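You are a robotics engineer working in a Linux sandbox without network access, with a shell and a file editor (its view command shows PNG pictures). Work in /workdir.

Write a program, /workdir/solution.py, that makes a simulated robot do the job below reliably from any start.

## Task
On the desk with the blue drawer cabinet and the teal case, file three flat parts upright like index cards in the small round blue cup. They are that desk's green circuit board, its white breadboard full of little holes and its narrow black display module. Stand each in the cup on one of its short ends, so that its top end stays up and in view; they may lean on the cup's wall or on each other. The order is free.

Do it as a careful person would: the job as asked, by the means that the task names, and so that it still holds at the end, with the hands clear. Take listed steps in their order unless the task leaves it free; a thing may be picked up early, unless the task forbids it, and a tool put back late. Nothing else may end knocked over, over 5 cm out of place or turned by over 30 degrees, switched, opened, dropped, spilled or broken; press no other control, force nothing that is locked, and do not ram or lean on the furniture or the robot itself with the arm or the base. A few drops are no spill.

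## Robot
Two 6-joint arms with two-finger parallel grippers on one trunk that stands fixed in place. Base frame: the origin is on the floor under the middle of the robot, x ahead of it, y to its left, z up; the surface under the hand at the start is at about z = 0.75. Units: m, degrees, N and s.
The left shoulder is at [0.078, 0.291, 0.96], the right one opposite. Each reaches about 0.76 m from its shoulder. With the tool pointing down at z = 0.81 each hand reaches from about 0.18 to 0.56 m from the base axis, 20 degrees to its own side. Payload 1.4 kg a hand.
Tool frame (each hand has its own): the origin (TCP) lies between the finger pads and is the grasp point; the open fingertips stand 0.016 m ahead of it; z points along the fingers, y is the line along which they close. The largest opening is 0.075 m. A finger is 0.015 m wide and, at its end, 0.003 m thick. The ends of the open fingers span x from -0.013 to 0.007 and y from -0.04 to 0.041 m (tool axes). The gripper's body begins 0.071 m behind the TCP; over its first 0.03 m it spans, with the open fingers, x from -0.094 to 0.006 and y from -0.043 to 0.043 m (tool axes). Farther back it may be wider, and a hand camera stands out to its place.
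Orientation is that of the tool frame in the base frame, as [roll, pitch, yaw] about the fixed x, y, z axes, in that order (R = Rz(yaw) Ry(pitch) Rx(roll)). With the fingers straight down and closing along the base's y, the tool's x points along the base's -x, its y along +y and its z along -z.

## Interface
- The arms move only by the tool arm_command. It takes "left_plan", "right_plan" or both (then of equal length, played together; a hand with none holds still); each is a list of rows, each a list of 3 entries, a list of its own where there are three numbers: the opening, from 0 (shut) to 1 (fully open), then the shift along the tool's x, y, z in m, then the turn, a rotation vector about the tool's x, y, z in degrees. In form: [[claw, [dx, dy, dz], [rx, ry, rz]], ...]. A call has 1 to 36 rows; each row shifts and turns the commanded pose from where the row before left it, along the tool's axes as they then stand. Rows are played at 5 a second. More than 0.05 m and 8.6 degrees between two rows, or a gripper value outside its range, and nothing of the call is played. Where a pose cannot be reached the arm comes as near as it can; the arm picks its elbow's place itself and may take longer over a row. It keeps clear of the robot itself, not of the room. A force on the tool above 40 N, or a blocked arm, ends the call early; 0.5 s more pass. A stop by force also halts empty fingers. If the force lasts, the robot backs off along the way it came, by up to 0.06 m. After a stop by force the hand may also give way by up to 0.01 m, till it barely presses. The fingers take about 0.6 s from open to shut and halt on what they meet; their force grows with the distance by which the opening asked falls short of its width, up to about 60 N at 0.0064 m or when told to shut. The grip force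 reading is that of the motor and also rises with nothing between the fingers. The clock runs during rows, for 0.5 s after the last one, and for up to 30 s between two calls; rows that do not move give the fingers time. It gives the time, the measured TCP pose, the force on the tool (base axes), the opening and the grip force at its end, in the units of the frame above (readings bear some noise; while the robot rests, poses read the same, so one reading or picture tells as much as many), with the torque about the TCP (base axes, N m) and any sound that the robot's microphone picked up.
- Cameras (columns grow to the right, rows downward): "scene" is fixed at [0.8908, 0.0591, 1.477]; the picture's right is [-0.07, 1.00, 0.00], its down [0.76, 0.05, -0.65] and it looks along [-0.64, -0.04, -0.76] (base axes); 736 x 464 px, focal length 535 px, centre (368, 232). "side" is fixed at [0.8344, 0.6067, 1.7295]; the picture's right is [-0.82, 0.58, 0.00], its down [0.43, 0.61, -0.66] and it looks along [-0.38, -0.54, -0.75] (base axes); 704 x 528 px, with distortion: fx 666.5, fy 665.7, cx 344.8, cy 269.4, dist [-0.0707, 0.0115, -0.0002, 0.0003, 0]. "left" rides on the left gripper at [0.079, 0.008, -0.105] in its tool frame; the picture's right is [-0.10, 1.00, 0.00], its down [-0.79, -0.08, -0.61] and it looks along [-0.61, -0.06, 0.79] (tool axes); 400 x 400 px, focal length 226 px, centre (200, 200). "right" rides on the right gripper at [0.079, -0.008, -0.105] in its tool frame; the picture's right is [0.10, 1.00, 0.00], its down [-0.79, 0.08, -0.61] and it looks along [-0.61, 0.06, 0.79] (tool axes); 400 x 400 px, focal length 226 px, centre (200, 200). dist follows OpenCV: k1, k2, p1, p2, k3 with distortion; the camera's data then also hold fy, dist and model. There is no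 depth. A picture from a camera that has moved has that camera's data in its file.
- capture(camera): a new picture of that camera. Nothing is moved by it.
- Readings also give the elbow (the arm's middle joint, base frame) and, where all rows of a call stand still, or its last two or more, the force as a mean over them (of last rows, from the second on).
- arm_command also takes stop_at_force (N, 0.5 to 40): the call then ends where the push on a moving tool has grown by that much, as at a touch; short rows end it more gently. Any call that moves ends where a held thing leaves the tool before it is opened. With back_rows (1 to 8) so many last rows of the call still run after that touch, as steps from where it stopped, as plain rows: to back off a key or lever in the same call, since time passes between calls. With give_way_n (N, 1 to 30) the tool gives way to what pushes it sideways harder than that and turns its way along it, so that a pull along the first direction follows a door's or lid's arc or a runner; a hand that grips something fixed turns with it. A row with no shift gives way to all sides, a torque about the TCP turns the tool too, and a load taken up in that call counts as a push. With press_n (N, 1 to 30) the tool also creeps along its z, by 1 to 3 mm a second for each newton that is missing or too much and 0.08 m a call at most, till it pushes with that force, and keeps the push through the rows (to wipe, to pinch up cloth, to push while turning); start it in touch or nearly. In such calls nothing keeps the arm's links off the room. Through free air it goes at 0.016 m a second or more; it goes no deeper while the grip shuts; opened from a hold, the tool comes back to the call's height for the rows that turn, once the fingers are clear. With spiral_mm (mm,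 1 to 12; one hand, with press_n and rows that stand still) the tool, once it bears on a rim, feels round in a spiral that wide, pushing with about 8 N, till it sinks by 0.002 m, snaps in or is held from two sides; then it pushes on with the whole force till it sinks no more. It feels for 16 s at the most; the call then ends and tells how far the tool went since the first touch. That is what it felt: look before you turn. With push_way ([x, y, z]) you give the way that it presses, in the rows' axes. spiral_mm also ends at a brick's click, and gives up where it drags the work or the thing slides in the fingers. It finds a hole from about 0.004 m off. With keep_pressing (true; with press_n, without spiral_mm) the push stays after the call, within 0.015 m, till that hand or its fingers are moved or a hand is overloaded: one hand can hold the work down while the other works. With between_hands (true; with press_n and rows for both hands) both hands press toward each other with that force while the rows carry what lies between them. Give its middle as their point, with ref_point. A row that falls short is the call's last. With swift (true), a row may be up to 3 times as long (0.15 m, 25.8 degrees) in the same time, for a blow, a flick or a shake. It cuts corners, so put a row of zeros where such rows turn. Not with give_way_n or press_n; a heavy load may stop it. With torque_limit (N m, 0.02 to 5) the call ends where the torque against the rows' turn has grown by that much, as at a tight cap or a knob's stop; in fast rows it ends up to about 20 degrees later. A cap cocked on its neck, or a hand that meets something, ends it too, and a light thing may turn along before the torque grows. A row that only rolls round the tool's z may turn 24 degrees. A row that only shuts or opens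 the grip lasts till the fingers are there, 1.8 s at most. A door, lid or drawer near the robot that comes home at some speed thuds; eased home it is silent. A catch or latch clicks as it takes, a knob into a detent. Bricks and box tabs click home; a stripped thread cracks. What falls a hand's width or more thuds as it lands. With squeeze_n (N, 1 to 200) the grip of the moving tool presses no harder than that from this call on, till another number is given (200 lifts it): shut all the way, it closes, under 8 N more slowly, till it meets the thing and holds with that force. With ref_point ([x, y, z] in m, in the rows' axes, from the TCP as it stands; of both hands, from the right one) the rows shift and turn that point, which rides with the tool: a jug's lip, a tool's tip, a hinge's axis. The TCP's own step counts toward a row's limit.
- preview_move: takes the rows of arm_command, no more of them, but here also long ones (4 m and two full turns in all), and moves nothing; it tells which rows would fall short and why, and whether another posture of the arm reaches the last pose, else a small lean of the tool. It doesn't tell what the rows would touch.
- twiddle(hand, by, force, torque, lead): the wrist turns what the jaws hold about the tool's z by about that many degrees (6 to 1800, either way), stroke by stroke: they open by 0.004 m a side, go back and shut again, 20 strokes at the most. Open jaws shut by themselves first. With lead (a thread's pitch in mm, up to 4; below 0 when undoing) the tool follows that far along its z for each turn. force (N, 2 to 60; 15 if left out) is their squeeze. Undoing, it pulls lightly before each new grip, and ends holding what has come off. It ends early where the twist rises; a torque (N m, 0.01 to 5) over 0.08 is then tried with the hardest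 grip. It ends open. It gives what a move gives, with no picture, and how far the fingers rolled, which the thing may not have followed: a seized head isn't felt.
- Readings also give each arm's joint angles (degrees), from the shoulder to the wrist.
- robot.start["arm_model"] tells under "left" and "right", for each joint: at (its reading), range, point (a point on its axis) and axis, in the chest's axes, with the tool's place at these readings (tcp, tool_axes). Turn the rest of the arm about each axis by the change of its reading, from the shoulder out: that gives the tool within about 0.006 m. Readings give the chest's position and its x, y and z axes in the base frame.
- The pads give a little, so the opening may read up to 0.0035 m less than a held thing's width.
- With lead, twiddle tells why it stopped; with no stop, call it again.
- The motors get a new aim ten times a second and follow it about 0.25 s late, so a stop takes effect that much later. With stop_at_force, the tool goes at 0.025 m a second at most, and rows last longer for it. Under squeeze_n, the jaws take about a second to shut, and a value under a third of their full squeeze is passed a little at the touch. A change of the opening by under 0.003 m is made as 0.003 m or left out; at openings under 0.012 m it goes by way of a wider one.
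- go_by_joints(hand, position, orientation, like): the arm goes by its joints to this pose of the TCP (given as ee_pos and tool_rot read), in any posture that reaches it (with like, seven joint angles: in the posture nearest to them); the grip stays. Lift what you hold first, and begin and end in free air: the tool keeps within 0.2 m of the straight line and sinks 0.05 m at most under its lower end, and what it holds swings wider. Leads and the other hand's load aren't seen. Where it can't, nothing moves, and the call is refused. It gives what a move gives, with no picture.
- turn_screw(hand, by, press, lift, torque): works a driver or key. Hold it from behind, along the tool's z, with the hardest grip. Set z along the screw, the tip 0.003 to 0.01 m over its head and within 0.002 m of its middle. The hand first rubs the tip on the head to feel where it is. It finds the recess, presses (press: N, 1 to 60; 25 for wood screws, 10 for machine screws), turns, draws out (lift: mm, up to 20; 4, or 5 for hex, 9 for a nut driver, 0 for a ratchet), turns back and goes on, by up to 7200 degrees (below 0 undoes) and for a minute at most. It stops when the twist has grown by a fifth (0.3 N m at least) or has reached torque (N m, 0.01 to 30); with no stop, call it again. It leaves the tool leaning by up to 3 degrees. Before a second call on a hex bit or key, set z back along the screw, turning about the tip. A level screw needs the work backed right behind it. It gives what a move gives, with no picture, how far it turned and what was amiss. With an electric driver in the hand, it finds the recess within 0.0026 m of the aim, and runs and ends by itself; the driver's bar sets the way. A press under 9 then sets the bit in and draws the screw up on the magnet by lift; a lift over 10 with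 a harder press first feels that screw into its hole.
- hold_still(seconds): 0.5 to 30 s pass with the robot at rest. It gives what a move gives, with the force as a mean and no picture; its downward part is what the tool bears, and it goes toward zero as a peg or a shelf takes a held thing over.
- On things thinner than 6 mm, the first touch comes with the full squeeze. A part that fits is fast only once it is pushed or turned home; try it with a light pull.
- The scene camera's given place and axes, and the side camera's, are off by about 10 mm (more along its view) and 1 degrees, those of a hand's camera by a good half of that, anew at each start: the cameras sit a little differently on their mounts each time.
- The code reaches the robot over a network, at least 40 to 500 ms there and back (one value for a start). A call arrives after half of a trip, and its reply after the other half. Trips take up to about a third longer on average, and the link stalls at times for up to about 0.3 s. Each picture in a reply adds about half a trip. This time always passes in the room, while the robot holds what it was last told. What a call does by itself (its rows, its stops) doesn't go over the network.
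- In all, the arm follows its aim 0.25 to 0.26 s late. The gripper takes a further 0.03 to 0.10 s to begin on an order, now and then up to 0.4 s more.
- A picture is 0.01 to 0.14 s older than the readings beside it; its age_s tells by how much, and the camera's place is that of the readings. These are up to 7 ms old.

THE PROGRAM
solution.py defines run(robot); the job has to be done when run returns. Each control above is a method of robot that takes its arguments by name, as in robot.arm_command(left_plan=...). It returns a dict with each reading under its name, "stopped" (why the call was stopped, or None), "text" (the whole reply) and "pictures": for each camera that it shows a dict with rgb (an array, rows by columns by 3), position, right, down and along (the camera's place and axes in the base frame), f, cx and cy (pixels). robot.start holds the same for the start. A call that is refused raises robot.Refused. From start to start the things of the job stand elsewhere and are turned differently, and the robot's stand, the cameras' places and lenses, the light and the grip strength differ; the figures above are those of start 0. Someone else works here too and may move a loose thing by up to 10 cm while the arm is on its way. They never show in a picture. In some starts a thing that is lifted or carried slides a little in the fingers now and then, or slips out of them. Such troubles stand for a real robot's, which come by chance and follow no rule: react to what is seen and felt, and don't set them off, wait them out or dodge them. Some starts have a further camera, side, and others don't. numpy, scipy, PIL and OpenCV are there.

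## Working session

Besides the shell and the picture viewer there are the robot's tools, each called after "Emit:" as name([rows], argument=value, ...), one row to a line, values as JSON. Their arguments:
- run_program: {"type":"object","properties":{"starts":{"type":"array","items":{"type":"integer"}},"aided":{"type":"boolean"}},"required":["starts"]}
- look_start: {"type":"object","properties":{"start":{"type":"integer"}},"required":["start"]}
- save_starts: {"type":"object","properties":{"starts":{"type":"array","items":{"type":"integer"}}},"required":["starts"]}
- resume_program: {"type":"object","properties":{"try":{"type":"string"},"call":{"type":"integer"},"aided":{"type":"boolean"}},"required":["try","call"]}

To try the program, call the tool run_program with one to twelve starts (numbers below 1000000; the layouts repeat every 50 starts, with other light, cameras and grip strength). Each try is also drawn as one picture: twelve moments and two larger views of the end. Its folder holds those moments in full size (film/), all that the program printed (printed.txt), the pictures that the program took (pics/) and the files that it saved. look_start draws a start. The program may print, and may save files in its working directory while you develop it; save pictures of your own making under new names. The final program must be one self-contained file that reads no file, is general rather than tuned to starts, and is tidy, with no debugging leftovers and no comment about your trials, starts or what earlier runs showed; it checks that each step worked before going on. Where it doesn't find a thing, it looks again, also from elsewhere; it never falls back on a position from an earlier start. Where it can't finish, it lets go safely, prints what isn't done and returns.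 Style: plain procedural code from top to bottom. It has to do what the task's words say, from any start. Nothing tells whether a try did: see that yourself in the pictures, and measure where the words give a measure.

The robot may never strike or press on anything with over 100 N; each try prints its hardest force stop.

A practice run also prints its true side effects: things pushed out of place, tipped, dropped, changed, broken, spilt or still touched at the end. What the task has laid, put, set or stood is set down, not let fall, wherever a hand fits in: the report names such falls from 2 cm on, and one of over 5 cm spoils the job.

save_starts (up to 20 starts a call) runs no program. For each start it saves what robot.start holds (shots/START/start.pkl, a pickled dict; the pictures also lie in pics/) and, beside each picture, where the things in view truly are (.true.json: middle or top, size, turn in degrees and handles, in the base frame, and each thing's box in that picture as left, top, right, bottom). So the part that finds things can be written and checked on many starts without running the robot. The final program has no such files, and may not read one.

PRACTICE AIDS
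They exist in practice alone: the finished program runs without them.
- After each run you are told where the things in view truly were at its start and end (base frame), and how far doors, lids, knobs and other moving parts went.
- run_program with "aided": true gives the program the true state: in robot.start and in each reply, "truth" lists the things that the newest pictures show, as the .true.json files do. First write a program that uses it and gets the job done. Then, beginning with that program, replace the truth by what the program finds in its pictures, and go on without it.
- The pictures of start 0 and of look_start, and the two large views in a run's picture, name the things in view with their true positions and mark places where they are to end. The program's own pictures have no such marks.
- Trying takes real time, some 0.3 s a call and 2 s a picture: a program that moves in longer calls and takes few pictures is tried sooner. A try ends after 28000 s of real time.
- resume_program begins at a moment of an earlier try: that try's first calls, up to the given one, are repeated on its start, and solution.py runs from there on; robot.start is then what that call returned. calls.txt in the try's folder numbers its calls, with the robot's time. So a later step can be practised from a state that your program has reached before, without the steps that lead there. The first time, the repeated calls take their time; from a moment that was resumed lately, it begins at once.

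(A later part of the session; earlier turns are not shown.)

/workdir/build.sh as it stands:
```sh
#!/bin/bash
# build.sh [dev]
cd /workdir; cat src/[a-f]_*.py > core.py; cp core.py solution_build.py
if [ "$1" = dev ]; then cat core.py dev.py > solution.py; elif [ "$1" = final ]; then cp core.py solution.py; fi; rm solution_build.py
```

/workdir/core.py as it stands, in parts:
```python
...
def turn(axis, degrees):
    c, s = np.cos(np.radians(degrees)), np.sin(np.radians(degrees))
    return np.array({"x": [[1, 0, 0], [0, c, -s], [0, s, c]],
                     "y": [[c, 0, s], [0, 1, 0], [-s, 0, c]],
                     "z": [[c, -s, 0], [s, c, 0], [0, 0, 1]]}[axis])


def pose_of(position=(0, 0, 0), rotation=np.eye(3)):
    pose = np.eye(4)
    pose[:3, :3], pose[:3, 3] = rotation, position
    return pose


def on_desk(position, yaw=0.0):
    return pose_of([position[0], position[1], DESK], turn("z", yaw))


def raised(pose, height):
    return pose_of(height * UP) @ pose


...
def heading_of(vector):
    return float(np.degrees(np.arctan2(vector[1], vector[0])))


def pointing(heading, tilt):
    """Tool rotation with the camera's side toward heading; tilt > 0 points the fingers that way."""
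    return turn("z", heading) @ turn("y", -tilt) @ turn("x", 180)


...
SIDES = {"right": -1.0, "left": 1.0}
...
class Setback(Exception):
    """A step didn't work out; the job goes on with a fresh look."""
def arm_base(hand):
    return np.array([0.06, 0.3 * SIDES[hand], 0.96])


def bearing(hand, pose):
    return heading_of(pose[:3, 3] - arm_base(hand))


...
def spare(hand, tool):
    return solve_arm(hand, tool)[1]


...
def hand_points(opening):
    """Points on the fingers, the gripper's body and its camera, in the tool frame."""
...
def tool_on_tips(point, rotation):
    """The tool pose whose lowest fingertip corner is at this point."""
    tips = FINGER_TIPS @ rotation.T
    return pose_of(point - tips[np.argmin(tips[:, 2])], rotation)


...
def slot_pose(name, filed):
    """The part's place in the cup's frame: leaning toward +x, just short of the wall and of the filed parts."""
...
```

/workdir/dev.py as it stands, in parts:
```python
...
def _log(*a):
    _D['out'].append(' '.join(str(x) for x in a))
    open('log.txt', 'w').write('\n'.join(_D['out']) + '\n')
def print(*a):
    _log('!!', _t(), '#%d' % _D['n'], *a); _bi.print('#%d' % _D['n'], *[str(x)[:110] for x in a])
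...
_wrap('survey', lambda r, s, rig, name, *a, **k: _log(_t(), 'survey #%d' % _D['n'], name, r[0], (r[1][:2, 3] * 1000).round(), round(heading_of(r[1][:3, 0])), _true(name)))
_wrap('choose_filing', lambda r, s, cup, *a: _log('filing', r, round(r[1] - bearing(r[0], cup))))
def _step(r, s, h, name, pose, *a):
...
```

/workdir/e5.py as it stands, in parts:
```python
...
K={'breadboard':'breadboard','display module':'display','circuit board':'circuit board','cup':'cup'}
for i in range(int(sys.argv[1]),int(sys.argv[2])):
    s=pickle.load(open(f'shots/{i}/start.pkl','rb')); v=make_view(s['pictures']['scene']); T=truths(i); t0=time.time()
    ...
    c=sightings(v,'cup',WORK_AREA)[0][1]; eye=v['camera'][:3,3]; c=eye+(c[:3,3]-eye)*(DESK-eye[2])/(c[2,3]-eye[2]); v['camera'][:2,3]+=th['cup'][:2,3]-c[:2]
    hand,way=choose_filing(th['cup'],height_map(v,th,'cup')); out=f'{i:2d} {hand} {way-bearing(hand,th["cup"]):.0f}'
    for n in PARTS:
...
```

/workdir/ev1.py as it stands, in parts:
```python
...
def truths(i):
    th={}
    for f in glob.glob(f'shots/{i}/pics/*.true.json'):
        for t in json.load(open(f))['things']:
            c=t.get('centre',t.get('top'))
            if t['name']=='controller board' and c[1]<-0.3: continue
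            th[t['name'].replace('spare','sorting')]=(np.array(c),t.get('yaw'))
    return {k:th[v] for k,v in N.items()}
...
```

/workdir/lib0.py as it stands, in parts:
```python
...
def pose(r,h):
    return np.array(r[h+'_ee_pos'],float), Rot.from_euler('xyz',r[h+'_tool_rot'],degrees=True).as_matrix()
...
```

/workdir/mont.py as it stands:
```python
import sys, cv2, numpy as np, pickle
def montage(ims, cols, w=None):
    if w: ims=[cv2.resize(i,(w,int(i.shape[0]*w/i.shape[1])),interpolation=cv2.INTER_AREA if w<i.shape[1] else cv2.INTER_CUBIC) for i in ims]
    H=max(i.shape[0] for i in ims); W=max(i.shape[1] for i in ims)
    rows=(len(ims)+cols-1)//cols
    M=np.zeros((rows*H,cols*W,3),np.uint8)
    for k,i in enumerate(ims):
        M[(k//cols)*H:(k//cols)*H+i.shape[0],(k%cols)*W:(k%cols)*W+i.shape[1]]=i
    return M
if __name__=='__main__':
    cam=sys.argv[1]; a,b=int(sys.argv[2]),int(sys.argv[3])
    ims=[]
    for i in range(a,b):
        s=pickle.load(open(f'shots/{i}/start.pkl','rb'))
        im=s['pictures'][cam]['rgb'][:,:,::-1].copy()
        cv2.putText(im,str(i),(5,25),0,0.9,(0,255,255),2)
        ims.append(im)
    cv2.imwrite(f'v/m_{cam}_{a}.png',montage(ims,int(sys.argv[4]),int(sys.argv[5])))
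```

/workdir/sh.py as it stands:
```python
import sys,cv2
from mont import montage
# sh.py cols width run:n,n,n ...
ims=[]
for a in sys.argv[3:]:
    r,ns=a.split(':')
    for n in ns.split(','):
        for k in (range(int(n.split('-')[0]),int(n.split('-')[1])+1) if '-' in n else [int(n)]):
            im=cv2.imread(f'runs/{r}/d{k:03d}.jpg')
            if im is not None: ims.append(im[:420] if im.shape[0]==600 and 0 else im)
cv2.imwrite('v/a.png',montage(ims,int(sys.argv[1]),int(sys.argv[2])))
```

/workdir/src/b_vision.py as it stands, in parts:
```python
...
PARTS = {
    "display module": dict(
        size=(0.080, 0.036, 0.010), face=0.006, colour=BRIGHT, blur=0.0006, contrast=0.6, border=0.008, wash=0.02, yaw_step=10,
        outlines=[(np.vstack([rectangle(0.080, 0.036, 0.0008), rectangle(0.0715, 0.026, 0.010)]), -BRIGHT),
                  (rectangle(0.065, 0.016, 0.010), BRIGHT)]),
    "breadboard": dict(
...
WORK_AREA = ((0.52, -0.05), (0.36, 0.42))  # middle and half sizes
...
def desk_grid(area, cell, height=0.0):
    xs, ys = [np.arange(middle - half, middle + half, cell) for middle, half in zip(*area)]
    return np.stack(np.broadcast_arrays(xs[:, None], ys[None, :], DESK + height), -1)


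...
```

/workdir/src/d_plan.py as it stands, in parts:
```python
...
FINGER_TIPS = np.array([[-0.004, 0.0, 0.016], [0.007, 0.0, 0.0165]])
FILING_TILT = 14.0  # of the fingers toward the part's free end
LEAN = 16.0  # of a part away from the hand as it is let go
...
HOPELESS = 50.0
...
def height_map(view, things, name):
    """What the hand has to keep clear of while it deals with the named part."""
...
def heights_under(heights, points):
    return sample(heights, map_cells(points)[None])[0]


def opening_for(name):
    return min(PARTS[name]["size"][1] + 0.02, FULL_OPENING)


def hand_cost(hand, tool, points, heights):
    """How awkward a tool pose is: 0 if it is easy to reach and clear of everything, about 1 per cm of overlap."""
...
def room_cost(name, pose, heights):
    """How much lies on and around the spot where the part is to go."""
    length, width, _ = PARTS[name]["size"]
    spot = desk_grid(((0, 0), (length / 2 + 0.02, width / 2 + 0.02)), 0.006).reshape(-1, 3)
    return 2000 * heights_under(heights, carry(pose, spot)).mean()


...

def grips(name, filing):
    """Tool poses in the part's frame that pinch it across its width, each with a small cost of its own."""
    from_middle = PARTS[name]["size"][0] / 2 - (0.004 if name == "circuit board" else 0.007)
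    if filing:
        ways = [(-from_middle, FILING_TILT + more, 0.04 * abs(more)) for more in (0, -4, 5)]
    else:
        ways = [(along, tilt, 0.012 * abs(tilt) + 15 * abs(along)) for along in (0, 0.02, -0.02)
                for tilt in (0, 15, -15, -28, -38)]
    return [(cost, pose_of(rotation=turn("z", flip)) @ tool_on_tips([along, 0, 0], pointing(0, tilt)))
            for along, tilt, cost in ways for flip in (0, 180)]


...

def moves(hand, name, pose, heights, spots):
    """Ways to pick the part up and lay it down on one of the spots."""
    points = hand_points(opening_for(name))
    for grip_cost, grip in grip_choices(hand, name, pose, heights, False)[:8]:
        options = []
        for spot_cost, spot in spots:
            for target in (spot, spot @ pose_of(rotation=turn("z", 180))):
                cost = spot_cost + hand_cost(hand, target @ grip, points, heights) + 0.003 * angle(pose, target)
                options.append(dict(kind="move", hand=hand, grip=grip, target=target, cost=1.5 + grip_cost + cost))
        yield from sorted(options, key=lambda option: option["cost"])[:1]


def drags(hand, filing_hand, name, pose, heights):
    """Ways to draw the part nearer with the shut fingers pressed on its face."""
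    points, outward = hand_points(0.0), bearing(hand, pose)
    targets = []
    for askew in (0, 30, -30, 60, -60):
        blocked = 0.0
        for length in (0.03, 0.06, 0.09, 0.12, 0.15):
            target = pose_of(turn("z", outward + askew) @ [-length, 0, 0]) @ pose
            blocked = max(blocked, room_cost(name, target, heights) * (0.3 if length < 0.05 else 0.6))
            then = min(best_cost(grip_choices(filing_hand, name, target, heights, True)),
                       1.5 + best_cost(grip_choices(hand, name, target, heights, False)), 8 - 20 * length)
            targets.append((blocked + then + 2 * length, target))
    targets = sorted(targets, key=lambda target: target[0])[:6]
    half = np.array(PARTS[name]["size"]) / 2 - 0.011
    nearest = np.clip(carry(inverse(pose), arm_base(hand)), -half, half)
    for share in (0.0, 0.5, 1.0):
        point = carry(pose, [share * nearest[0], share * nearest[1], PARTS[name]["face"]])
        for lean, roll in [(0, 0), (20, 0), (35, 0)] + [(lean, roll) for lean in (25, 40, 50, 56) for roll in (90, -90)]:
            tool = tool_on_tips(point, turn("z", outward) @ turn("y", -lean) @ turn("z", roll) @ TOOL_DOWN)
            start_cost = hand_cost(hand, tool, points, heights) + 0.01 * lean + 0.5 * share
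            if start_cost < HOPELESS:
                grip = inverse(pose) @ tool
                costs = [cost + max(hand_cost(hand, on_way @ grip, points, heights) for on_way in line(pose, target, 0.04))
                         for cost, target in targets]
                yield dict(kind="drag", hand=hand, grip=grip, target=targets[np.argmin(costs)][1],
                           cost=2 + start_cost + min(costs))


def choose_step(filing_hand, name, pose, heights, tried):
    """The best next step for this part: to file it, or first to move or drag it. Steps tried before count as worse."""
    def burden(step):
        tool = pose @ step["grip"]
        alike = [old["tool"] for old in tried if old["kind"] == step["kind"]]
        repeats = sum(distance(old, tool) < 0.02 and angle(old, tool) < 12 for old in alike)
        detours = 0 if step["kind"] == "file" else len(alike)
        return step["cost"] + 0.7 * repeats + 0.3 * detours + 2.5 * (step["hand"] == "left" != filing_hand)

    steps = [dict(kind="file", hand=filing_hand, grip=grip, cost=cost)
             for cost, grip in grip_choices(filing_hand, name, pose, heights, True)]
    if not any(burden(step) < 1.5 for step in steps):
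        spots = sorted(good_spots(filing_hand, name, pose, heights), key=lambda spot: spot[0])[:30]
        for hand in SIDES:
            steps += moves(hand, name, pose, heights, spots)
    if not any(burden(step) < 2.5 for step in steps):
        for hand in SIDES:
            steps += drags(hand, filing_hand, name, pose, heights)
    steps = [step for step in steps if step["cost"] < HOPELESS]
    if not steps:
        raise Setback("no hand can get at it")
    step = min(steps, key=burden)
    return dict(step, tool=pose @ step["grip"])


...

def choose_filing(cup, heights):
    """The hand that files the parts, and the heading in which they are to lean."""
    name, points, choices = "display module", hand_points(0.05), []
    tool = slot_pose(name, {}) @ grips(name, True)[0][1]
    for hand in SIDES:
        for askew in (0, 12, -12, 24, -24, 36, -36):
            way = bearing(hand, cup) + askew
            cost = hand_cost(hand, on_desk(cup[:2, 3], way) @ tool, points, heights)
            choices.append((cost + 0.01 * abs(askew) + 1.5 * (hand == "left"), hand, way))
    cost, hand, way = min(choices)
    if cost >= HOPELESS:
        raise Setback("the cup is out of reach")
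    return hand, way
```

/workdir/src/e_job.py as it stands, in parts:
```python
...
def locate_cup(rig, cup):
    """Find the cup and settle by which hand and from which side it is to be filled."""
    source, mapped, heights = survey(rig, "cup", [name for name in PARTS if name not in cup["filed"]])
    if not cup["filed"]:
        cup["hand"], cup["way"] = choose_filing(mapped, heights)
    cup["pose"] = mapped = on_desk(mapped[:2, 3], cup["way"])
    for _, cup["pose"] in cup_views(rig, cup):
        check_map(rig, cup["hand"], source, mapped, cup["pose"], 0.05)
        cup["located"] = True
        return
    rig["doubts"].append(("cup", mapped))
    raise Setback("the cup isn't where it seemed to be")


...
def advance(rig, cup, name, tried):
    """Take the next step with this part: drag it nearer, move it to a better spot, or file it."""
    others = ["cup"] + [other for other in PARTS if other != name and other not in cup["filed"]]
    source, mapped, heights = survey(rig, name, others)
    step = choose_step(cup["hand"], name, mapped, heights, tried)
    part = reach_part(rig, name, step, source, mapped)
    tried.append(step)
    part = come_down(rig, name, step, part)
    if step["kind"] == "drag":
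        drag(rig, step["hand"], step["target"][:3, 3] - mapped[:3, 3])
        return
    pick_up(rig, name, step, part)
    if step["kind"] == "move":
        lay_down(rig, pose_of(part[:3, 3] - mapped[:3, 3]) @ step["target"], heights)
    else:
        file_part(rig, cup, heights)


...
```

```bash
cd /workdir && OMP_NUM_THREADS=1 python - <<'E'
from core import *
import core
from ev1 import truths
np.set_printoptions(precision=0,suppress=True,linewidth=170)
rows=[]
for i in range(40):
    c=on_desk(truths(i)['cup'][0]); rows.append((np.linalg.norm((c[:3,3]-arm_base('right'))[:2]),i,c))
for r,i,c in sorted(rows,key=lambda x:-x[0])[:7]+sorted(rows,key=lambda x:x[0])[:2]:
    out=f'{i} {c[:2,3]*1000} r {r:.3f} l {np.linalg.norm((c[:3,3]-arm_base("left"))[:2]):.3f}'
    for h in SIDES:
        out+=' |'
        for tilt in (19,14,10,5,0):
            n='display module'; g=tool_on_tips([-0.033,0,0],pointing(0,tilt)); t=on_desk(c[:2,3],bearing(h,c))@slot_pose(n,{})@g
            out+=' %.0f'%min(spare(h,t),spare(h,raised(t,0.07)))
    print(out)
E
```

```text
12 [672. 127.] r 0.746 l 0.636 | -23 -17 -12 -7 -4 | 13 19 24 29 32
10 [681.  46.] r 0.711 l 0.671 | -11 -5 -1 4 7 | 2 8 13 18 21
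34 [694.  -4.] r 0.700 l 0.703 | -7 -1 3 8 11 | -8 -2 2 7 10
0 [550. 162.] r 0.673 l 0.509 | 1 7 12 17 20 | 54 56 48 37 29
20 [646.  -9.] r 0.654 l 0.662 | 7 14 18 23 26 | 5 11 15 20 23
19 [514. 169.] r 0.653 l 0.473 | 8 14 19 24 27 | 53 48 43 32 24
6 [492. 174.] r 0.641 l 0.450 | 12 18 22 27 30 | 47 42 39 29 20
3 [500. -76.] r 0.494 l 0.579 | 59 54 46 35 27 | 32 38 43 48 40
24 [322. 133.] r 0.506 l 0.311 | 55 56 47 37 29 | 14 9 6 3 -7
```

```bash
cd /workdir && python - <<'E'
def sub(f,a,b):
    s=open(f).read(); assert s.count(a)==1,(f,a,s.count(a)); open(f,'w').write(s.replace(a,b))
def between(f,a,b,new):
    s=open(f).read(); i=s.index(a); j=s.index(b,i) if b else len(s); open(f,'w').write(s[:i]+new+s[j:])
f='src/d_plan.py'
sub(f,'FILING_TILT = 14.0  # of the fingers toward the part\'s free end','FILING_TILTS = {14: 0.0, 10: 0.15, 19: 0.2, 5: 0.5, 0: 1.5}  # of the fingers toward the part\'s free end, with their costs')
between(f,'def grips(','def moves(','''def both_ways(grips):
    return [(cost, pose_of(rotation=turn("z", flip)) @ grip) for cost, grip in grips for flip in (0, 180)]


def end_grip(name, tilt):
    """The tool pose, in the part's frame, that pinches it across its width at its -x end."""
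    inset = 0.004 if name == "circuit board" else 0.007
    return tool_on_tips([inset - PARTS[name]["size"][0] / 2, 0, 0], pointing(0, tilt))


MOVING_GRIPS = both_ways([(0.012 * abs(tilt) + 15 * abs(along), tool_on_tips([along, 0, 0], pointing(0, tilt)))
                          for along in (0, 0.02, -0.02) for tilt in (0, 15, -15, -28, -38)])


def grip_choices(hand, name, pose, heights, grips):
    """Those of the grips that this hand can take on the part as it lies, as (cost, grip), the best first."""
    points = hand_points(opening_for(name))
    choices = [(cost + hand_cost(hand, pose @ grip, points, heights), grip) for cost, grip in grips]
    return sorted([choice for choice in choices if choice[0] < HOPELESS], key=lambda choice: choice[0])


def filing_choices(cup, name, pose, heights):
    grips = both_ways([(FILING_TILTS[tilt], end_grip(name, tilt)) for tilt in cup["tilts"]])
    return grip_choices(cup["hand"], name, pose, heights, grips)


def best_cost(choices):
    return choices[0][0] if choices else HOPELESS


def good_spots(cup, name, pose, heights):
    """Other free poses on the desk from which the part can be filed, as (cost, pose), the best first."""
    spots, base = [], arm_base(cup["hand"])
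    for point in desk_grid(WORK_AREA, 0.025).reshape(-1, 3):
        reach, way = np.linalg.norm((point - base)[:2]), np.linalg.norm(point - pose[:3, 3])
        if 0.3 < reach < 0.56 and way < 0.35 and heights_under(heights, [point])[0] < 0.003:
            for askew in (-30, 0, 30):
                spot = on_desk(point, heading_of(point - base) + 90 + askew)
                if way > 0.03 or abs(spot[:3, 0] @ pose[:3, 1]) > 0.35:
                    spots.append((room_cost(name, spot, heights) + way + 8 * max(reach - 0.44, 0), spot))
    spots = [(cost + best_cost(filing_choices(cup, name, spot, heights)), spot)
             for cost, spot in sorted(spots, key=lambda spot: spot[0])[:60]]
    return sorted(spots, key=lambda spot: spot[0])[:30]


''')
sub(f,'grip_choices(hand, name, pose, heights, False)[:8]','grip_choices(hand, name, pose, heights, MOVING_GRIPS)[:8]')
sub(f,'def drags(hand, filing_hand, name','def drags(hand, cup, name')
sub(f,'best_cost(grip_choices(filing_hand, name, target, heights, True))','best_cost(filing_choices(cup, name, target, heights))')
sub(f,'grip_choices(hand, name, target, heights, False)','grip_choices(hand, name, target, heights, MOVING_GRIPS)')
sub(f,'def choose_step(filing_hand,','def choose_step(cup,')
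sub(f,'== "left" != filing_hand','== "left" != cup["hand"]')
sub(f,'''    steps = [dict(kind="file", hand=filing_hand, grip=grip, cost=cost)
             for cost, grip in grip_choices(filing_hand, name, pose, heights, True)]
''','''    steps = [dict(kind="file", hand=cup["hand"], grip=grip, cost=cost)
             for cost, grip in filing_choices(cup, name, pose, heights)]
''')
sub(f,'sorted(good_spots(filing_hand, name, pose, heights), key=lambda spot: spot[0])[:30]','good_spots(cup, name, pose, heights)')
sub(f,'drags(hand, filing_hand, name, pose, heights)','drags(hand, cup, name, pose, heights)')
between(f,'def choose_filing',None,'''def choose_filing(cup_pose, heights):
    """The hand that files the parts, the heading in which they are to lean, and the grip tilts that reach there."""
    name, points, choices = "display module", hand_points(0.05), []
    for hand in SIDES:
        for askew in (0, 12, -12, 24, -24, 36, -36):
            way = bearing(hand, cup_pose) + askew
            slot = on_desk(cup_pose[:2, 3], way) @ slot_pose(name, {})
            costs = {tilt: cost + hand_cost(hand, slot @ end_grip(name, tilt), points, heights)
                     for tilt, cost in FILING_TILTS.items()}
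            least = min(costs.values())
            choices.append((least + 0.01 * abs(askew) + 1.5 * (hand == "left"), hand, way,
                            [tilt for tilt in costs if costs[tilt] < least + 0.4]))
    cost, hand, way, tilts = min(choices)
    if cost >= HOPELESS:
        raise Setback("the cup is out of reach")
    return dict(hand=hand, way=way, tilts=tilts)


''')
f='src/e_job.py'
sub(f,'cup["hand"], cup["way"] = choose_filing(mapped, heights)','cup.update(choose_filing(mapped, heights))')
sub(f,'cup["pose"], 0.05)','cup["pose"], 0.015)')
sub(f,'choose_step(cup["hand"], name','choose_step(cup, name')
sub('dev.py',"_log('filing', r, round(r[1] - bearing(r[0], cup)))","_log('filing', r['hand'], r['tilts'], round(r['way'] - bearing(r['hand'], cup)))")
sub('e5.py',"""hand,way=choose_filing(th['cup'],height_map(v,th,'cup')); out=f'{i:2d} {hand} {way-bearing(hand,th["cup"]):.0f}'""","""hand=choose_filing(th['cup'],height_map(v,th,'cup')); out=f'{i:2d} {hand["hand"]} {hand["way"]-bearing(hand["hand"],th["cup"]):.0f} {hand["tilts"]}'""")
sub('e5.py',"for i in range(int(sys.argv[1]),int(sys.argv[2])):","for i in (eval(sys.argv[1])):")
E
./build.sh dev; OMP_NUM_THREADS=1 timeout 550 python e5.py "0,10,12,20,34,35,36,37,38,39" 2>&1 | cut -c1-150
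```

```text
 0 right 0 [14, 10] | Mr2.5(38,24) Fr0.0 | Fr0.0 | Mr2.0(27,10) Fr0.0 1s
10 right 0 [5] | Mr2.4(14,16) Fr0.5 | Fr1.2 | Mr2.4(14,6) Fr0.5 1s
12 left 36 [14, 10, 19] | Dr2.8(25,15) Fl0.2 | Mr2.0(14,25) Fl0.0 | Mr2.7(38,19) Fl0.0 1s
20 right 0 [14, 10, 19] | Dr22.3(50,2) Dr15.2(56,12) Dr9.0(40,15) Fr2.6 | Mr1.8(14,7) Fr0.0 | Mr2.2(27,10) Fr0.0 2s
34 right 0 [10, 5] | Mr3.0(38,12) Fr0.1 | Dr4.6(40,8) Mr2.8(27,12) Fr0.1 | Mr3.0(38,11) Fr0.1 1s
35 right 0 [14, 10, 19] | Dr5.0(40,9) Mr3.9(38,18) Fr0.0 | Fr1.6 | Fr0.0 1s
36 right 0 [14, 10, 19] | Fr0.0 | Fr0.3 | Fr1.8 0s
37 right 0 [14, 10, 19] | Mr2.5(38,16) Fr0.0 | Fr0.1 | Mr2.6(38,12) Fr0.0 1s
38 right 0 [14, 10, 19, 5] | Mr1.9(14,4) Fr0.0 | Fr0.2 | Fr0.2 0s
39 right 0 [14, 10, 19] | Fr0.4 | Fr0.6 | Mr1.6(0,3) Fr0.0 0s
```

Emit:
run_program(starts=[18,1,10,34], aided=true)

```text
start 18: the program ran to its end; ended at 326 s after 172 calls; force stops 0; side effects: none; picture: runs/009_start18/film.png
truly, at the start (base frame, m): breadboard middle [0.316, -0.231, 0.754], turned -67.0 degrees; spare cup top [0.331, 0.182, 0.754], turned 40.0 degrees; controller board middle [0.288, -0.036, 0.755], turned 37.0 degrees; display module middle [0.397, -0.01, 0.755], turned -34.0 degrees; sorting cup middle [0.331, 0.182, 0.78], turned 40.0 degrees; robot wheel middle [0.511, -0.081, 0.762], turned -156.0 degrees; controller board middle [0.46, -0.334, 0.755], turned 170.0 degrees; stepper motor middle [0.501, 0.195, 0.779], turned -169.0 degrees; drone motor middle [0.542, 0.09, 0.767], turned -172.0 degrees; robot wheel middle [0.605, -0.081, 0.762], turned 173.0 degrees; quadcopter propeller middle [0.525, 0.375, 1.052], turned to 0.0 degrees (shut 0.0, open 360.0); screwdriver middle [0.406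, -0.417, 0.761], turned 164.0 degrees; drone motor middle [0.597, 0.091, 0.767], turned 176.0 degrees; servo middle [0.398, -0.492, 0.764], turned 176.0 degrees
truly, at the end (base frame, m): breadboard middle [0.337, 0.194, 0.796], turned 60.0 degrees; spare cup top [0.331, 0.182, 0.754], turned 40.0 degrees; controller board middle [0.334, 0.182, 0.789], turned 60.0 degrees; display module middle [0.342, 0.202, 0.794], turned 60.0 degrees; quadcopter propeller middle [0.525, 0.375, 1.052], turned to 0.0 degrees (shut 0.0, open 360.0); sorting cup middle [0.331, 0.182, 0.78], turned 40.0 degrees
truly, parts that move: quadcopter propeller turns from 0 (shut) to 360 (open) degrees: 0 at the start, 0 to 0 on the way, 0 at the end
#2 display module: things lie elsewhere than on the map
#41 not filed: []
#41  d:f b:f c:f cpu 18 {'right': 0.72, 'left': 0.66}

start 1: the program ran to its end; ended at 593 s after 276 calls; force stops 13, the hardest at 46 N; side effects: none; picture: runs/009_start1/film.png
truly, at the start (base frame, m): breadboard middle [0.625, -0.246, 0.754], turned 155.0 degrees; controller board middle [0.536, -0.144, 0.755], turned -162.0 degrees; display module middle [0.721, 0.083, 0.755], turned 38.0 degrees; sorting cup middle [0.486, 0.1, 0.78], turned 172.0 degrees; quadcopter propeller middle [0.318, 0.424, 1.052], turned to 0.0 degrees (shut 0.0, open 360.0); stepper motor middle [0.591, 0.226, 0.779], turned -124.0 degrees; drone motor middle [0.693, 0.181, 0.767], turned -127.0 degrees; drone motor middle [0.731, 0.221, 0.767], turned -138.0 degrees; black office chair seat middle [0.319, -0.86, 0.638], turned to 0.0 degrees (shut 0.0, open 360.0)
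truly, at the end (base frame, m): breadboard middle [0.483, -0.059, 0.754], turned 153.0 degrees; spare cup top [0.489, 0.101, 0.754], turned 172.0 degrees; controller board middle [0.502, 0.114, 0.789], turned 44.0 degrees; display module middle [0.63, 0.003, 0.755], turned 36.0 degrees; quadcopter propeller middle [0.318, 0.424, 1.052], turned to 0.0 degrees (shut 0.0, open 360.0); quadcopter propeller middle [0.028, 0.559, 1.052], turned to 0.0 degrees (shut 0.0, open 360.0); battery pack middle [0.259, 0.628, 1.048], turned -115.0 degrees; quadcopter middle [0.24, 0.636, 0.898], turned -115.0 degrees
truly, parts that move: quadcopter propeller turns from 0 (shut) to 360 (open) degrees: 0 at the start, 0 to 0 on the way, 0 at the end; black office chair seat turns from 0 (shut) to 360 (open) degrees: 0 at the start, 0 to 0 on the way, 0 at the end; quadcopter propeller turns from 0 (shut) to 360 (open) degrees: 0 at the start, 0 to 0 on the way, 0 at the end; quadcopter propeller turns from 0 (shut) to 360 (open) degrees: 0 at the start, 0 to 0 on the way, 0 at the end
#2 display module: things lie elsewhere than on the map
#6 display module: things lie elsewhere than on the map
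#8 display module: things lie elsewhere than on the map
#16 display module: things lie elsewhere than on the map
#18 display module: the right arm was stopped: stopped in row 17 (right hand): the force on the tool passed its li
#18 display module: the right arm was stopped: stopped in row 3 (right hand): the force on the tool passed its lim
#18 display module: the right arm was stopped: stopped in row 2 (right hand): the force on the tool passed its lim
#18 display module: the right arm was stopped: stopped in row 2 (right hand): the force on the tool passed its lim
#18 display module: the right arm was stopped: stopped in row 2 (right hand): the force on the tool passed its lim
#18 breadboard: the right arm was stopped: stopped in row 2 (right hand): the force on the tool passed its limit a
#18 breadboard: the right arm was stopped: stopped in row 3 (right hand): the force on the tool passed its limit a
#18 breadboard: the right arm was stopped: stopped in row 3 (right hand): the force on the tool passed its limit a
#18 breadboard: the right arm was stopped: stopped in row 2 (right hand): the force on the tool passed its limit a
#18 breadboard: the right arm was stopped: stopped in row 2 (right hand): the force on the tool passed its limit a
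#18 breadboard: the right arm was stopped: stopped in row 3 (right hand): the force on the tool passed its limit a
#18 breadboard: the right arm was stopped: stopped in row 3 (right hand): the force on the tool passed its limit a
#18 breadboard: the right arm was stopped: stopped in row 2 (right hand): the force on the tool passed its limit a
#28 breadboard: things lie elsewhere than on the map
#53 not filed: ['display module', 'breadboard']
#53  d:dL d:d d:dL d:m d:m b:m b:f c:m c:f cpu 44 {'right': 0.71, 'left': 0.73}

start 10: the program ran to its end; ended at 579 s after 399 calls; force stops 0; side effects: none; picture: runs/009_start10/film.png
truly, at the start (base frame, m): breadboard middle [0.549, -0.166, 0.754], turned -74.0 degrees; spare cup top [0.681, 0.046, 0.754], turned -141.0 degrees; controller board middle [0.413, 0.05, 0.755], turned -109.0 degrees; display module middle [0.503, -0.062, 0.755], turned -4.0 degrees; controller board middle [0.46, -0.334, 0.755], turned 170.0 degrees; screwdriver middle [0.406, -0.417, 0.761], turned 164.0 degrees; quadcopter propeller middle [0.525, 0.375, 1.052], turned to 0.0 degrees (shut 0.0, open 360.0); servo middle [0.398, -0.492, 0.764], turned 176.0 degrees; wire reel middle [0.469, -0.515, 0.768], turned 166.0 degrees; sorting cup middle [0.681, 0.046, 0.78], turned -141.0 degrees
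truly, at the end (base frame, m): breadboard middle [0.693, 0.051, 0.796], turned -150.0 degrees; spare cup top [0.681, 0.046, 0.754], turned -141.0 degrees; controller board middle [0.682, 0.045, 0.789], turned 30.0 degrees; display module middle [0.7, 0.057, 0.794], turned 30.0 degrees; quadcopter propeller middle [0.525, 0.375, 1.052], turned to 0.0 degrees (shut 0.0, open 360.0)
truly, parts that move: quadcopter propeller turns from 0 (shut) to 360 (open) degrees: 0 at the start, 0 to 0 on the way, 0 at the end
#16 display module: the right arm was stopped: stopped in row 11 (right hand): the held thing left the tool; the c
#67 circuit board: the right arm was stopped: stopped in row 8 (right hand): the held thing left the tool; the com
#81 not filed: []
#81  d:m d:f d:m d:f b:f c:m c:f c:f cpu 33 {'right': 0.74, 'left': 0.68}

start 34: the program ran to its end; ended at 1431 s after 810 calls; force stops 0; side effects: spare cup was pushed out of place; picture: runs/009_start34/film.png
truly, at the start (base frame, m): breadboard middle [0.691, -0.192, 0.754], turned 146.0 degrees; spare cup top [0.694, -0.004, 0.754], turned -44.0 degrees; controller board middle [0.535, 0.082, 0.755], turned -127.0 degrees; display module middle [0.657, -0.099, 0.755], turned -169.0 degrees; controller board middle [0.51, -0.384, 0.755], turned 170.0 degrees; quadcopter propeller middle [0.575, 0.325, 1.052], turned to 0.0 degrees (shut 0.0, open 360.0); screwdriver middle [0.456, -0.467, 0.761], turned 164.0 degrees; servo middle [0.448, -0.542, 0.764], turned 176.0 degrees; sorting cup middle [0.694, -0.004, 0.78], turned -44.0 degrees; wire reel middle [0.519, -0.565, 0.768], turned 166.0 degrees
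truly, at the end (base frame, m): breadboard middle [0.504, -0.12, 0.795], turned 73.0 degrees; spare cup top [0.5, -0.13, 0.754], turned 17.0 degrees; controller board middle [0.387, -0.104, 0.755], turned -93.0 degrees; display module middle [0.506, -0.111, 0.793], turned 73.0 degrees; quadcopter propeller middle [0.575, 0.325, 1.052], turned to 0.0 degrees (shut 0.0, open 360.0)
truly, parts that move: quadcopter propeller turns from 0 (shut) to 360 (open) degrees: 0 at the start, 0 to 0 on the way, 0 at the end
#2 display module: things lie elsewhere than on the map
#15 display module: it is no longer where it was
#54 breadboard: something is in the hand's way
#89 circuit board: it doesn't go down to the cup's floor
#101 circuit board: something is in the hand's way
#108 circuit board: the right arm was stopped: stopped in row 5 (right hand): the held thing left the tool; the com
#116 circuit board: it doesn't sit in the fingers as it should
#132 circuit board: it doesn't sit in the fingers as it should
#140 circuit board: it doesn't sit in the fingers as it should
#152 circuit board: the cup is no longer where it was
#153 not filed: ['circuit board']
#153  d:m d:f d:f b:d b:m b:f b:f c:m c:f c:f c:f c:f c:m c:f c:f c:d c:f cpu 68 {'right': 0.71, 'left': 0.64}
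```

```bash
cd /workdir; cut -c1-190 runs/009_start1/log.txt | grep -v "fingers" | head -48 | cut -c1-260;  python sh.py 4 480 009_start1:15-18; grep -m1 "row 17" runs/009_start1/log.txt
```

```text
[ 17.3] survey #1 cup scene [487. 107.] -4 
filing right [14, 10, 19] 0
[ 27.3]    #2 cup [489.  126.9 771.6] axis [-6.1 -3.7] sup 0.97 TRUE [0.486, 0.1, 0.78] yaw 172.0 tilt 0
!! [ 27.3] #2 display module: things lie elsewhere than on the map
[ 35.8] survey #3 cup scene [489. 127.] 2 
filing right [14, 10, 19] 0
[ 45.9]    #4 cup [489.2 125.9 770.8] axis [-5.7 -2.9] sup 0.92 TRUE [0.486, 0.1, 0.78] yaw 172.0 tilt 0
[ 54.2] survey #5 display module scene [725. 106.] 38 TRUE [0.721, 0.083, 0.755] yaw 38.0 tilt 0
STEP drag left 9.1 q [-22.  76.  43.  20.   4. -85.] lean 40 to [638.  23.]
[ 69.2]    #6 find 0.64 [-19.1 -27.    5. ][ 3.4 -1.5 -0.2] sup 0.99
!! [ 69.2] #6 display module: things lie elsewhere than on the map
[ 82.6] survey #7 display module scene [726.  73.] 38 TRUE [0.721, 0.083, 0.755] yaw 38.0 tilt 0
STEP drag right 7.6 q [ 25.  86.  36.   2.   4. -87.] lean 56 to [649. -56.]
[ 98.6]    #8 find 0.57 [22.5 14.8 19.7][-3.5 -4.1  2.7] sup 0.93
!! [ 98.6] #8 display module: things lie elsewhere than on the map
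[113.3] survey #9 display module scene [735.  99.] 38 TRUE [0.721, 0.083, 0.755] yaw 38.0 tilt 0
STEP drag left 10.1 q [-24.  77.  42.  21.   5. -85.] lean 40 to [648.  16.]
[126.9]    #10 find 0.61 [-23.7 -15.6   5.2][ 3.1 -2.9  0.5] sup 1.00
[136.1]    #11 find 0.44 [1.4 5.4 4.1][ 4.2 -0.5 -1.5] sup 0.76
[142.7]    #12 find 0.38 [-0.5 -0.9  0.7][-6.1 -1.6  1.5] sup 0.79
[148.7]    #13 find 0.41 [-1.1  1.1  0.2][ 0.3 -0.2  0.1] sup 0.77
[153.2]    #14 find 0.41 [-2.4 -1.5  0.1][ 0.6  0.2 -0.2] sup 0.80
[161.9]    touch off [ 2.6 -2.   4.2] [-0.8 -0.1  0.1] F [-2.5, 2.7, 2.7]
[184.8] survey #15 display module scene [635.  -8.] 36 TRUE [0.63, 0.003, 0.755] yaw 36.0 tilt 0
STEP move right 2.9 q [25. 69. 51. 22.  6.  8.] lean 38 to [435. -20.]
[198.3]    #16 find 0.57 [18.8 23.1 19.4][-5.3 -3.4  2.8] sup 0.89
!! [198.3] #16 display module: things lie elsewhere than on the map
[209.8] survey #17 display module scene [636.  22.] 36 TRUE [0.63, 0.003, 0.755] yaw 36.0 tilt 0
STEP move right 4.0 q [28. 75. 39. 28.  5.  6.] lean 38 to [435.   5.]
[224.2]    #18 find 0.54 [ 5.7  0.7 14.6][-2.4 -3.6  2.9] sup 0.82
!! [229.4] #18 display module: the right arm was stopped: stopped in row 17 (right hand): the force on the tool passed its limit at 40 N (the readings are from after the stop); the commanded
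!! [233.2] #18 display module: the right arm was stopped: stopped in row 3 (right hand): the force on the tool passed its limit at 40 N (the readings are from after the stop); the commanded 
!! [237.5] #18 display module: the right arm was stopped: stopped in row 2 (right hand): the force on the tool passed its limit at 40 N (the readings are from after the stop); the commanded 
!! [240.4] #18 display module: the right arm was stopped: stopped in row 2 (right hand): the force on the tool passed its limit at 40 N (the readings are from after the stop); the commanded 
!! [244.8] #18 display module: the right arm was stopped: stopped in row 2 (right hand): the force on the tool passed its limit at 46 N (the readings are from after the stop); the commanded 
!! [248.9] #18 breadboard: the right arm was stopped: stopped in row 2 (right hand): the force on the tool passed its limit at 40 N (the readings are from after the stop); the commanded pose
!! [252.5] #18 breadboard: the right arm was stopped: stopped in row 3 (right hand): the force on the tool passed its limit at 40 N (the readings are from after the stop); the commanded pose
!! [255.8] #18 breadboard: the right arm was stopped: stopped in row 3 (right hand): the force on the tool passed its limit at 40 N (the readings are from after the stop); the commanded pose
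!! [258.7] #18 breadboard: the right arm was stopped: stopped in row 2 (right hand): the force on the tool passed its limit at 40 N (the readings are from after the stop); the commanded pose
!! [262.1] #18 breadboard: the right arm was stopped: stopped in row 2 (right hand): the force on the tool passed its limit at 40 N (the readings are from after the stop); the commanded pose
!! [265.6] #18 breadboard: the right arm was stopped: stopped in row 3 (right hand): the force on the tool passed its limit at 40 N (the readings are from after the stop); the commanded pose
!! [269.2] #18 breadboard: the right arm was stopped: stopped in row 3 (right hand): the force on the tool passed its limit at 40 N (the readings are from after the stop); the commanded pose
!! [272.6] #18 breadboard: the right arm was stopped: stopped in row 2 (right hand): the force on the tool passed its limit at 40 N (the readings are from after the stop); the commanded pose
[289.3] survey #19 breadboard scene [ 634. -222.] 155 TRUE [0.625, -0.246, 0.754] yaw 155.0 tilt 0
STEP move right 3.6 q [ 12.  61.  67.  21. -22. -31.] lean 38 to [485. -20.]
[303.7]    #20 find 0.41 [-14.8  18.5  14.3][-1.1  5.6  2.3] sup 0.78
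[313.9]    #21 find 0.68 [10.8  0.6 -2.1][-0.6  4.8  0. ] sup 0.98
[320.2]    #22 find 0.73 [2.9 0.4 1.9][-0.2 -0.2  0. ] sup 0.93
!! [229.4] #18 display module: the right arm was stopped: stopped in row 17 (right hand): the force on the tool passed its limit at 40 N (the readings are from after the stop); the commanded pose is now the measured one
```

View /workdir/runs/009_start1/film.png

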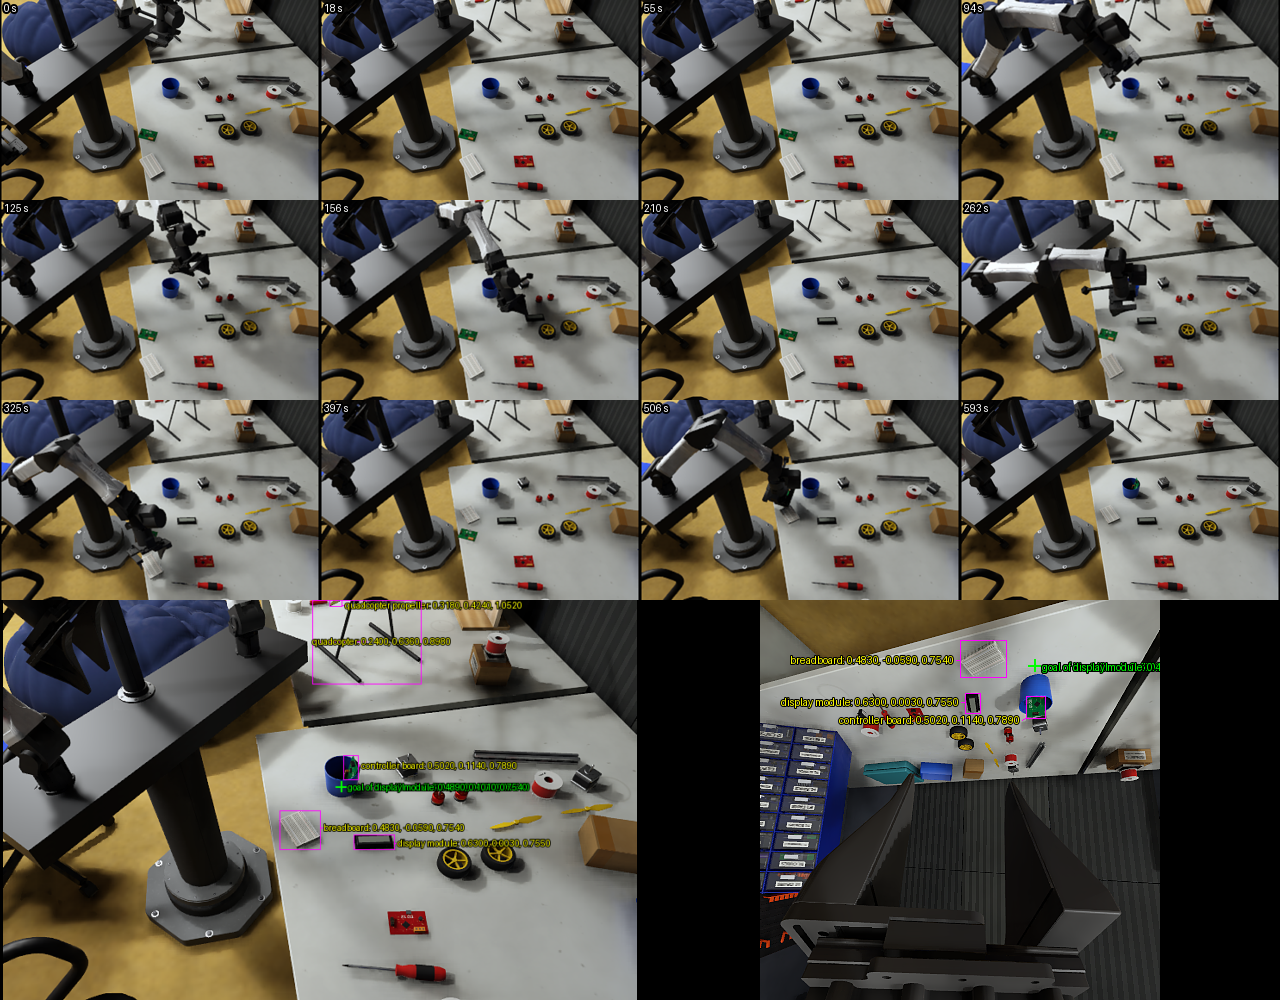

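```bash
cd /workdir && grep -v "fingers 0\|find \|hold change\|touch off" runs/009_start34/log.txt | cut -c1-135 | sed -n '3,200p' | awk '!/track/ || (NR>28 && NR<100)' | head -105
```

```text
[ 25.9]    #2 cup [697.2  -1.8 755.9] axis [-1.   0.3] sup 0.91 TRUE [0.694, -0.004, 0.78] yaw -44.0 tilt 0
!! [ 25.9] #2 display module: things lie elsewhere than on the map
[ 36.8] survey #3 cup scene [697.  -2.] 2 
filing right [5] 0
[ 49.5]    #4 cup [693.3   0.2 757.6] axis [-0.5  0.8] sup 0.95 TRUE [0.694, -0.004, 0.78] yaw -44.0 tilt 0
[ 60.4] survey #5 display module scene [654. -98.] 12 TRUE [0.657, -0.099, 0.755] yaw -169.0 tilt 0
STEP move right 2.8 q [20. 70. 50. 23. -5. -6.] lean 38 to [ 460. -120.]
[136.2] survey #13 display module scene [ 472. -116.] 144 TRUE [0.47, -0.124, 0.755] yaw 144.0 tilt 0
STEP file right 0.5 q [ 15.  66.  53.  64.   4. -52.] lean 5 to 
!! [154.6] #15 display module: it is no longer where it was
[173.7] survey #16 display module scene [513. -84.] 144 TRUE [0.511, -0.091, 0.755] yaw 144.0 tilt 0
STEP file right 0.5 q [ 35.  55.  74.  49.  -5. 109.] lean 5 to 
[280.4]    #31 <genexpr> fit display module 0.80 change [ 0.5 -0.4 -1.6][-0.2 -1.9  0.3]
[280.4] FILED display module TRUE [0.713, 0.005, 0.794] yaw 25.0 tilt 72
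[289.6] survey #32 breadboard scene [ 696. -190.] 146 TRUE [0.691, -0.192, 0.754] yaw 146.0 tilt 0
STEP drag right 4.4 q [15. 65. 66.  9. -4. 86.] lean 40 to [ 607. -206.]
[340.9] survey #36 breadboard scene [ 594. -208.] 148 TRUE [0.598, -0.212, 0.754] yaw 148.0 tilt 0
STEP move right 2.5 q [ 13.  60.  64.  36. -19. -42.] lean 28 to [ 460. -145.]
[415.5] survey #44 breadboard scene [ 455. -147.] 141 TRUE [0.463, -0.156, 0.754] yaw 141.0 tilt 0
STEP file right 0.5 q [ 12.  59.  67.  57.   4. -50.] lean 5 to 
[465.7]    #51 track 0.54 [ 0.4  1.9 -0. ][-0.4 -0.2 -0. ] lean 7.9 true 7
[469.6]    #52 track 0.54 [-2.4 -1.1 -1.6][ 0.3  0.6 -0. ] lean 14.9 true 15
[475.2]    #53 track 0.80 [ 0.6 -3.1  0.8][ 0.3 -0.3  0. ] lean 16.5 true 16
[480.2]    #54 track 0.83 [ 0.3 -0.1  1.2][-0.  -0.3  0. ] lean 16.5 true 16
!! [483.3] #54 breadboard: something is in the hand's way
[526.8] survey #56 breadboard scene [ 465. -149.] 141 TRUE [0.465, -0.154, 0.754] yaw 141.0 tilt 0
STEP file right 0.5 q [ 32.  41. 101.  36.  -5. 109.] lean 5 to 
[575.4]    #63 track 0.35 [ 1.1 -0.   0.1][-0.5 -0.1 -0. ] lean 14.2 true 13
[580.5]    #64 track 0.35 [-1.5  0.8 -1.4][ 0.3  0.2 -0. ] lean 15.6 true 15
[586.1]    #65 track 0.71 [-0.6  0.8  0.2][0.2 0.1 0. ] lean 16.0 true 15
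[589.2]    #66 track 0.91 [-0.3 -0.9  0.3][-0.3 -0.5 -0. ] lean 16.1 true 15
[591.0]    #67 track 0.85 [-0.8 -0.7  1.3][-0.2  0.3 -0. ] lean 15.9 true 15
[603.0]    #68 track 0.64 [ 4.   3.4 -0.5][ 0.2 -0.4 -0. ]  
[603.0]    #68 <genexpr> fit breadboard 0.79 change [-0.1  1.   1.9][-0.7  1.2 -0.2]
[603.0] FILED display module TRUE [0.714, 0.005, 0.794] yaw 24.0 tilt 73 breadboard TRUE [0.705, 0.0, 0.796] yaw 24.0 tilt 73
[611.6] survey #69 circuit board scene [537. 104.] 52 TRUE [0.535, 0.082, 0.755] yaw -127.0 tilt 0
STEP move right 2.8 q [39. 69. 50. 23.  8. 11.] lean 38 to [435. -70.]
[685.4] survey #76 circuit board scene [425. -83.] 89 TRUE [0.429, -0.09, 0.755] yaw -90.0 tilt 0
STEP file right 0.5 q [  20.   40.  103.   35.    5. -110.] lean 5 to 
[731.4]    #83 track 0.71 [ 0.3  0.9 -1.6][-0.1 -0.  -0. ] lean 12.3 true 8
[735.0]    #84 track 0.64 [-2.2 -1.2  0.3][ 0.3  0.4 -0. ] lean 15.2 true 11
[738.0]    #85 track 0.80 [-0.  -3.3  0.3][-0.2 -0.3 -0. ] lean 16.5 true 12
[741.0]    #86 track 0.77 [-0.2 -0.2 -0.7][ 0.3 -0.4  0. ] lean 16.4 true 12
[746.4]    #87 track 0.84 [-1.4  0.2  1.8][-0.3  0.1 -0. ] lean 16.2 true 11
[751.4]    #88 track 0.79 [-0.3  2.7  0.9][-0.1 -0.2 -0. ] lean 15.9 true 10
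[755.3]    #89 track 0.80 [ 0.5  0.4 -0.4][0.  0.4 0. ] lean 15.1 true 10
!! [759.3] #89 circuit board: it doesn't go down to the cup's floor
[798.1] survey #91 circuit board scene [425. -78.] 87 TRUE [0.427, -0.085, 0.755] yaw -92.0 tilt 0
STEP file right 0.5 q [40. 60. 64. 59. -4. 47.] lean 5 to 
[843.3]    #97 track 0.67 [ 2.9 -2.  -2.2][-0.2  0.1 -0. ] lean 12.1 true 8
[847.0]    #98 track 0.54 [-2.1 -0.6  0.7][0.7 0.1 0. ] lean 15.9 true 12
[852.5]    #99 track 0.83 [-2.   1.1  1.2][-0.1 -0.3  0. ] lean 15.2 true 11
[857.7]    #100 track 0.80 [-5.   5.1  2.9][ 0.7 -0.8 -0. ] lean 13.8 true 11
[862.7]    #101 track 0.45 [-5.4  8.1 -0.2][ 0.2 -0.2 -0. ] lean 9.3 true 10
!! [866.0] #101 circuit board: something is in the hand's way
[908.5] survey #103 circuit board scene [423. -77.] 87 TRUE [0.427, -0.088, 0.755] yaw -93.0 tilt 0
STEP file right 0.5 q [40. 60. 64. 59. -4. 47.] lean 5 to 
!! [945.2] #108 circuit board: the right arm was stopped: stopped in row 5 (right hand): the held thing left the tool; the commanded po
[961.1] survey #109 circuit board scene [462. -52.] 88 TRUE [0.464, -0.063, 0.755] yaw -92.0 tilt 0
STEP file right 1.3 q [  22.   48.   89.   42.    5. -115.] lean 5 to 
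!! [1008.0] #116 circuit board: it doesn't sit in the fingers as it should
[1048.3] survey #118 circuit board scene [460. -52.] 84 TRUE [0.461, -0.06, 0.755] yaw -96.0 tilt 0
STEP move right 2.1 q [36. 65. 54. 61.  0. 48.] lean 0 to [435. -70.]
[1115.5] survey #125 circuit board scene [434. -66.] 90 TRUE [0.436, -0.078, 0.755] yaw -90.0 tilt 0
STEP file right 0.5 q [  21.   42.   99.   37.    5. -112.] lean 5 to 
!! [1168.2] #132 circuit board: it doesn't sit in the fingers as it should
[1209.5] survey #134 circuit board scene [430. -66.] 86 TRUE [0.432, -0.073, 0.755] yaw -94.0 tilt 0
STEP file right 0.5 q [40. 64. 56. 63. -4. 45.] lean 5 to 
!! [1253.1] #140 circuit board: it doesn't sit in the fingers as it should
[1292.5] survey #142 circuit board scene [418. -65.] 85 TRUE [0.422, -0.076, 0.755] yaw -94.0 tilt 0
STEP drag right 2.8 q [ 42.  33. 121.   1.  -3.  82.] lean 25 to [393. -81.]
[1343.8] survey #146 circuit board scene [380. -94.] 87 TRUE [0.387, -0.104, 0.755] yaw -93.0 tilt 0
STEP file right 0.5 q [42. 50. 83. 50. -4. 44.] lean 5 to 
[1391.1]    #152 track 0.25 [0. 0. 0.][-0.  0.  0.] lean 9.1 true 12
!! [1391.1] #152 circuit board: the cup is no longer where it was
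!! [1431.3] #153 not filed: ['circuit board']
!! [1431.3] #153  d:m d:f d:f b:d b:m b:f b:f c:m c:f c:f c:f c:f c:m c:f c:f c:d c:f cpu 68 {'right': 0.71, 'left': 0.64}
```

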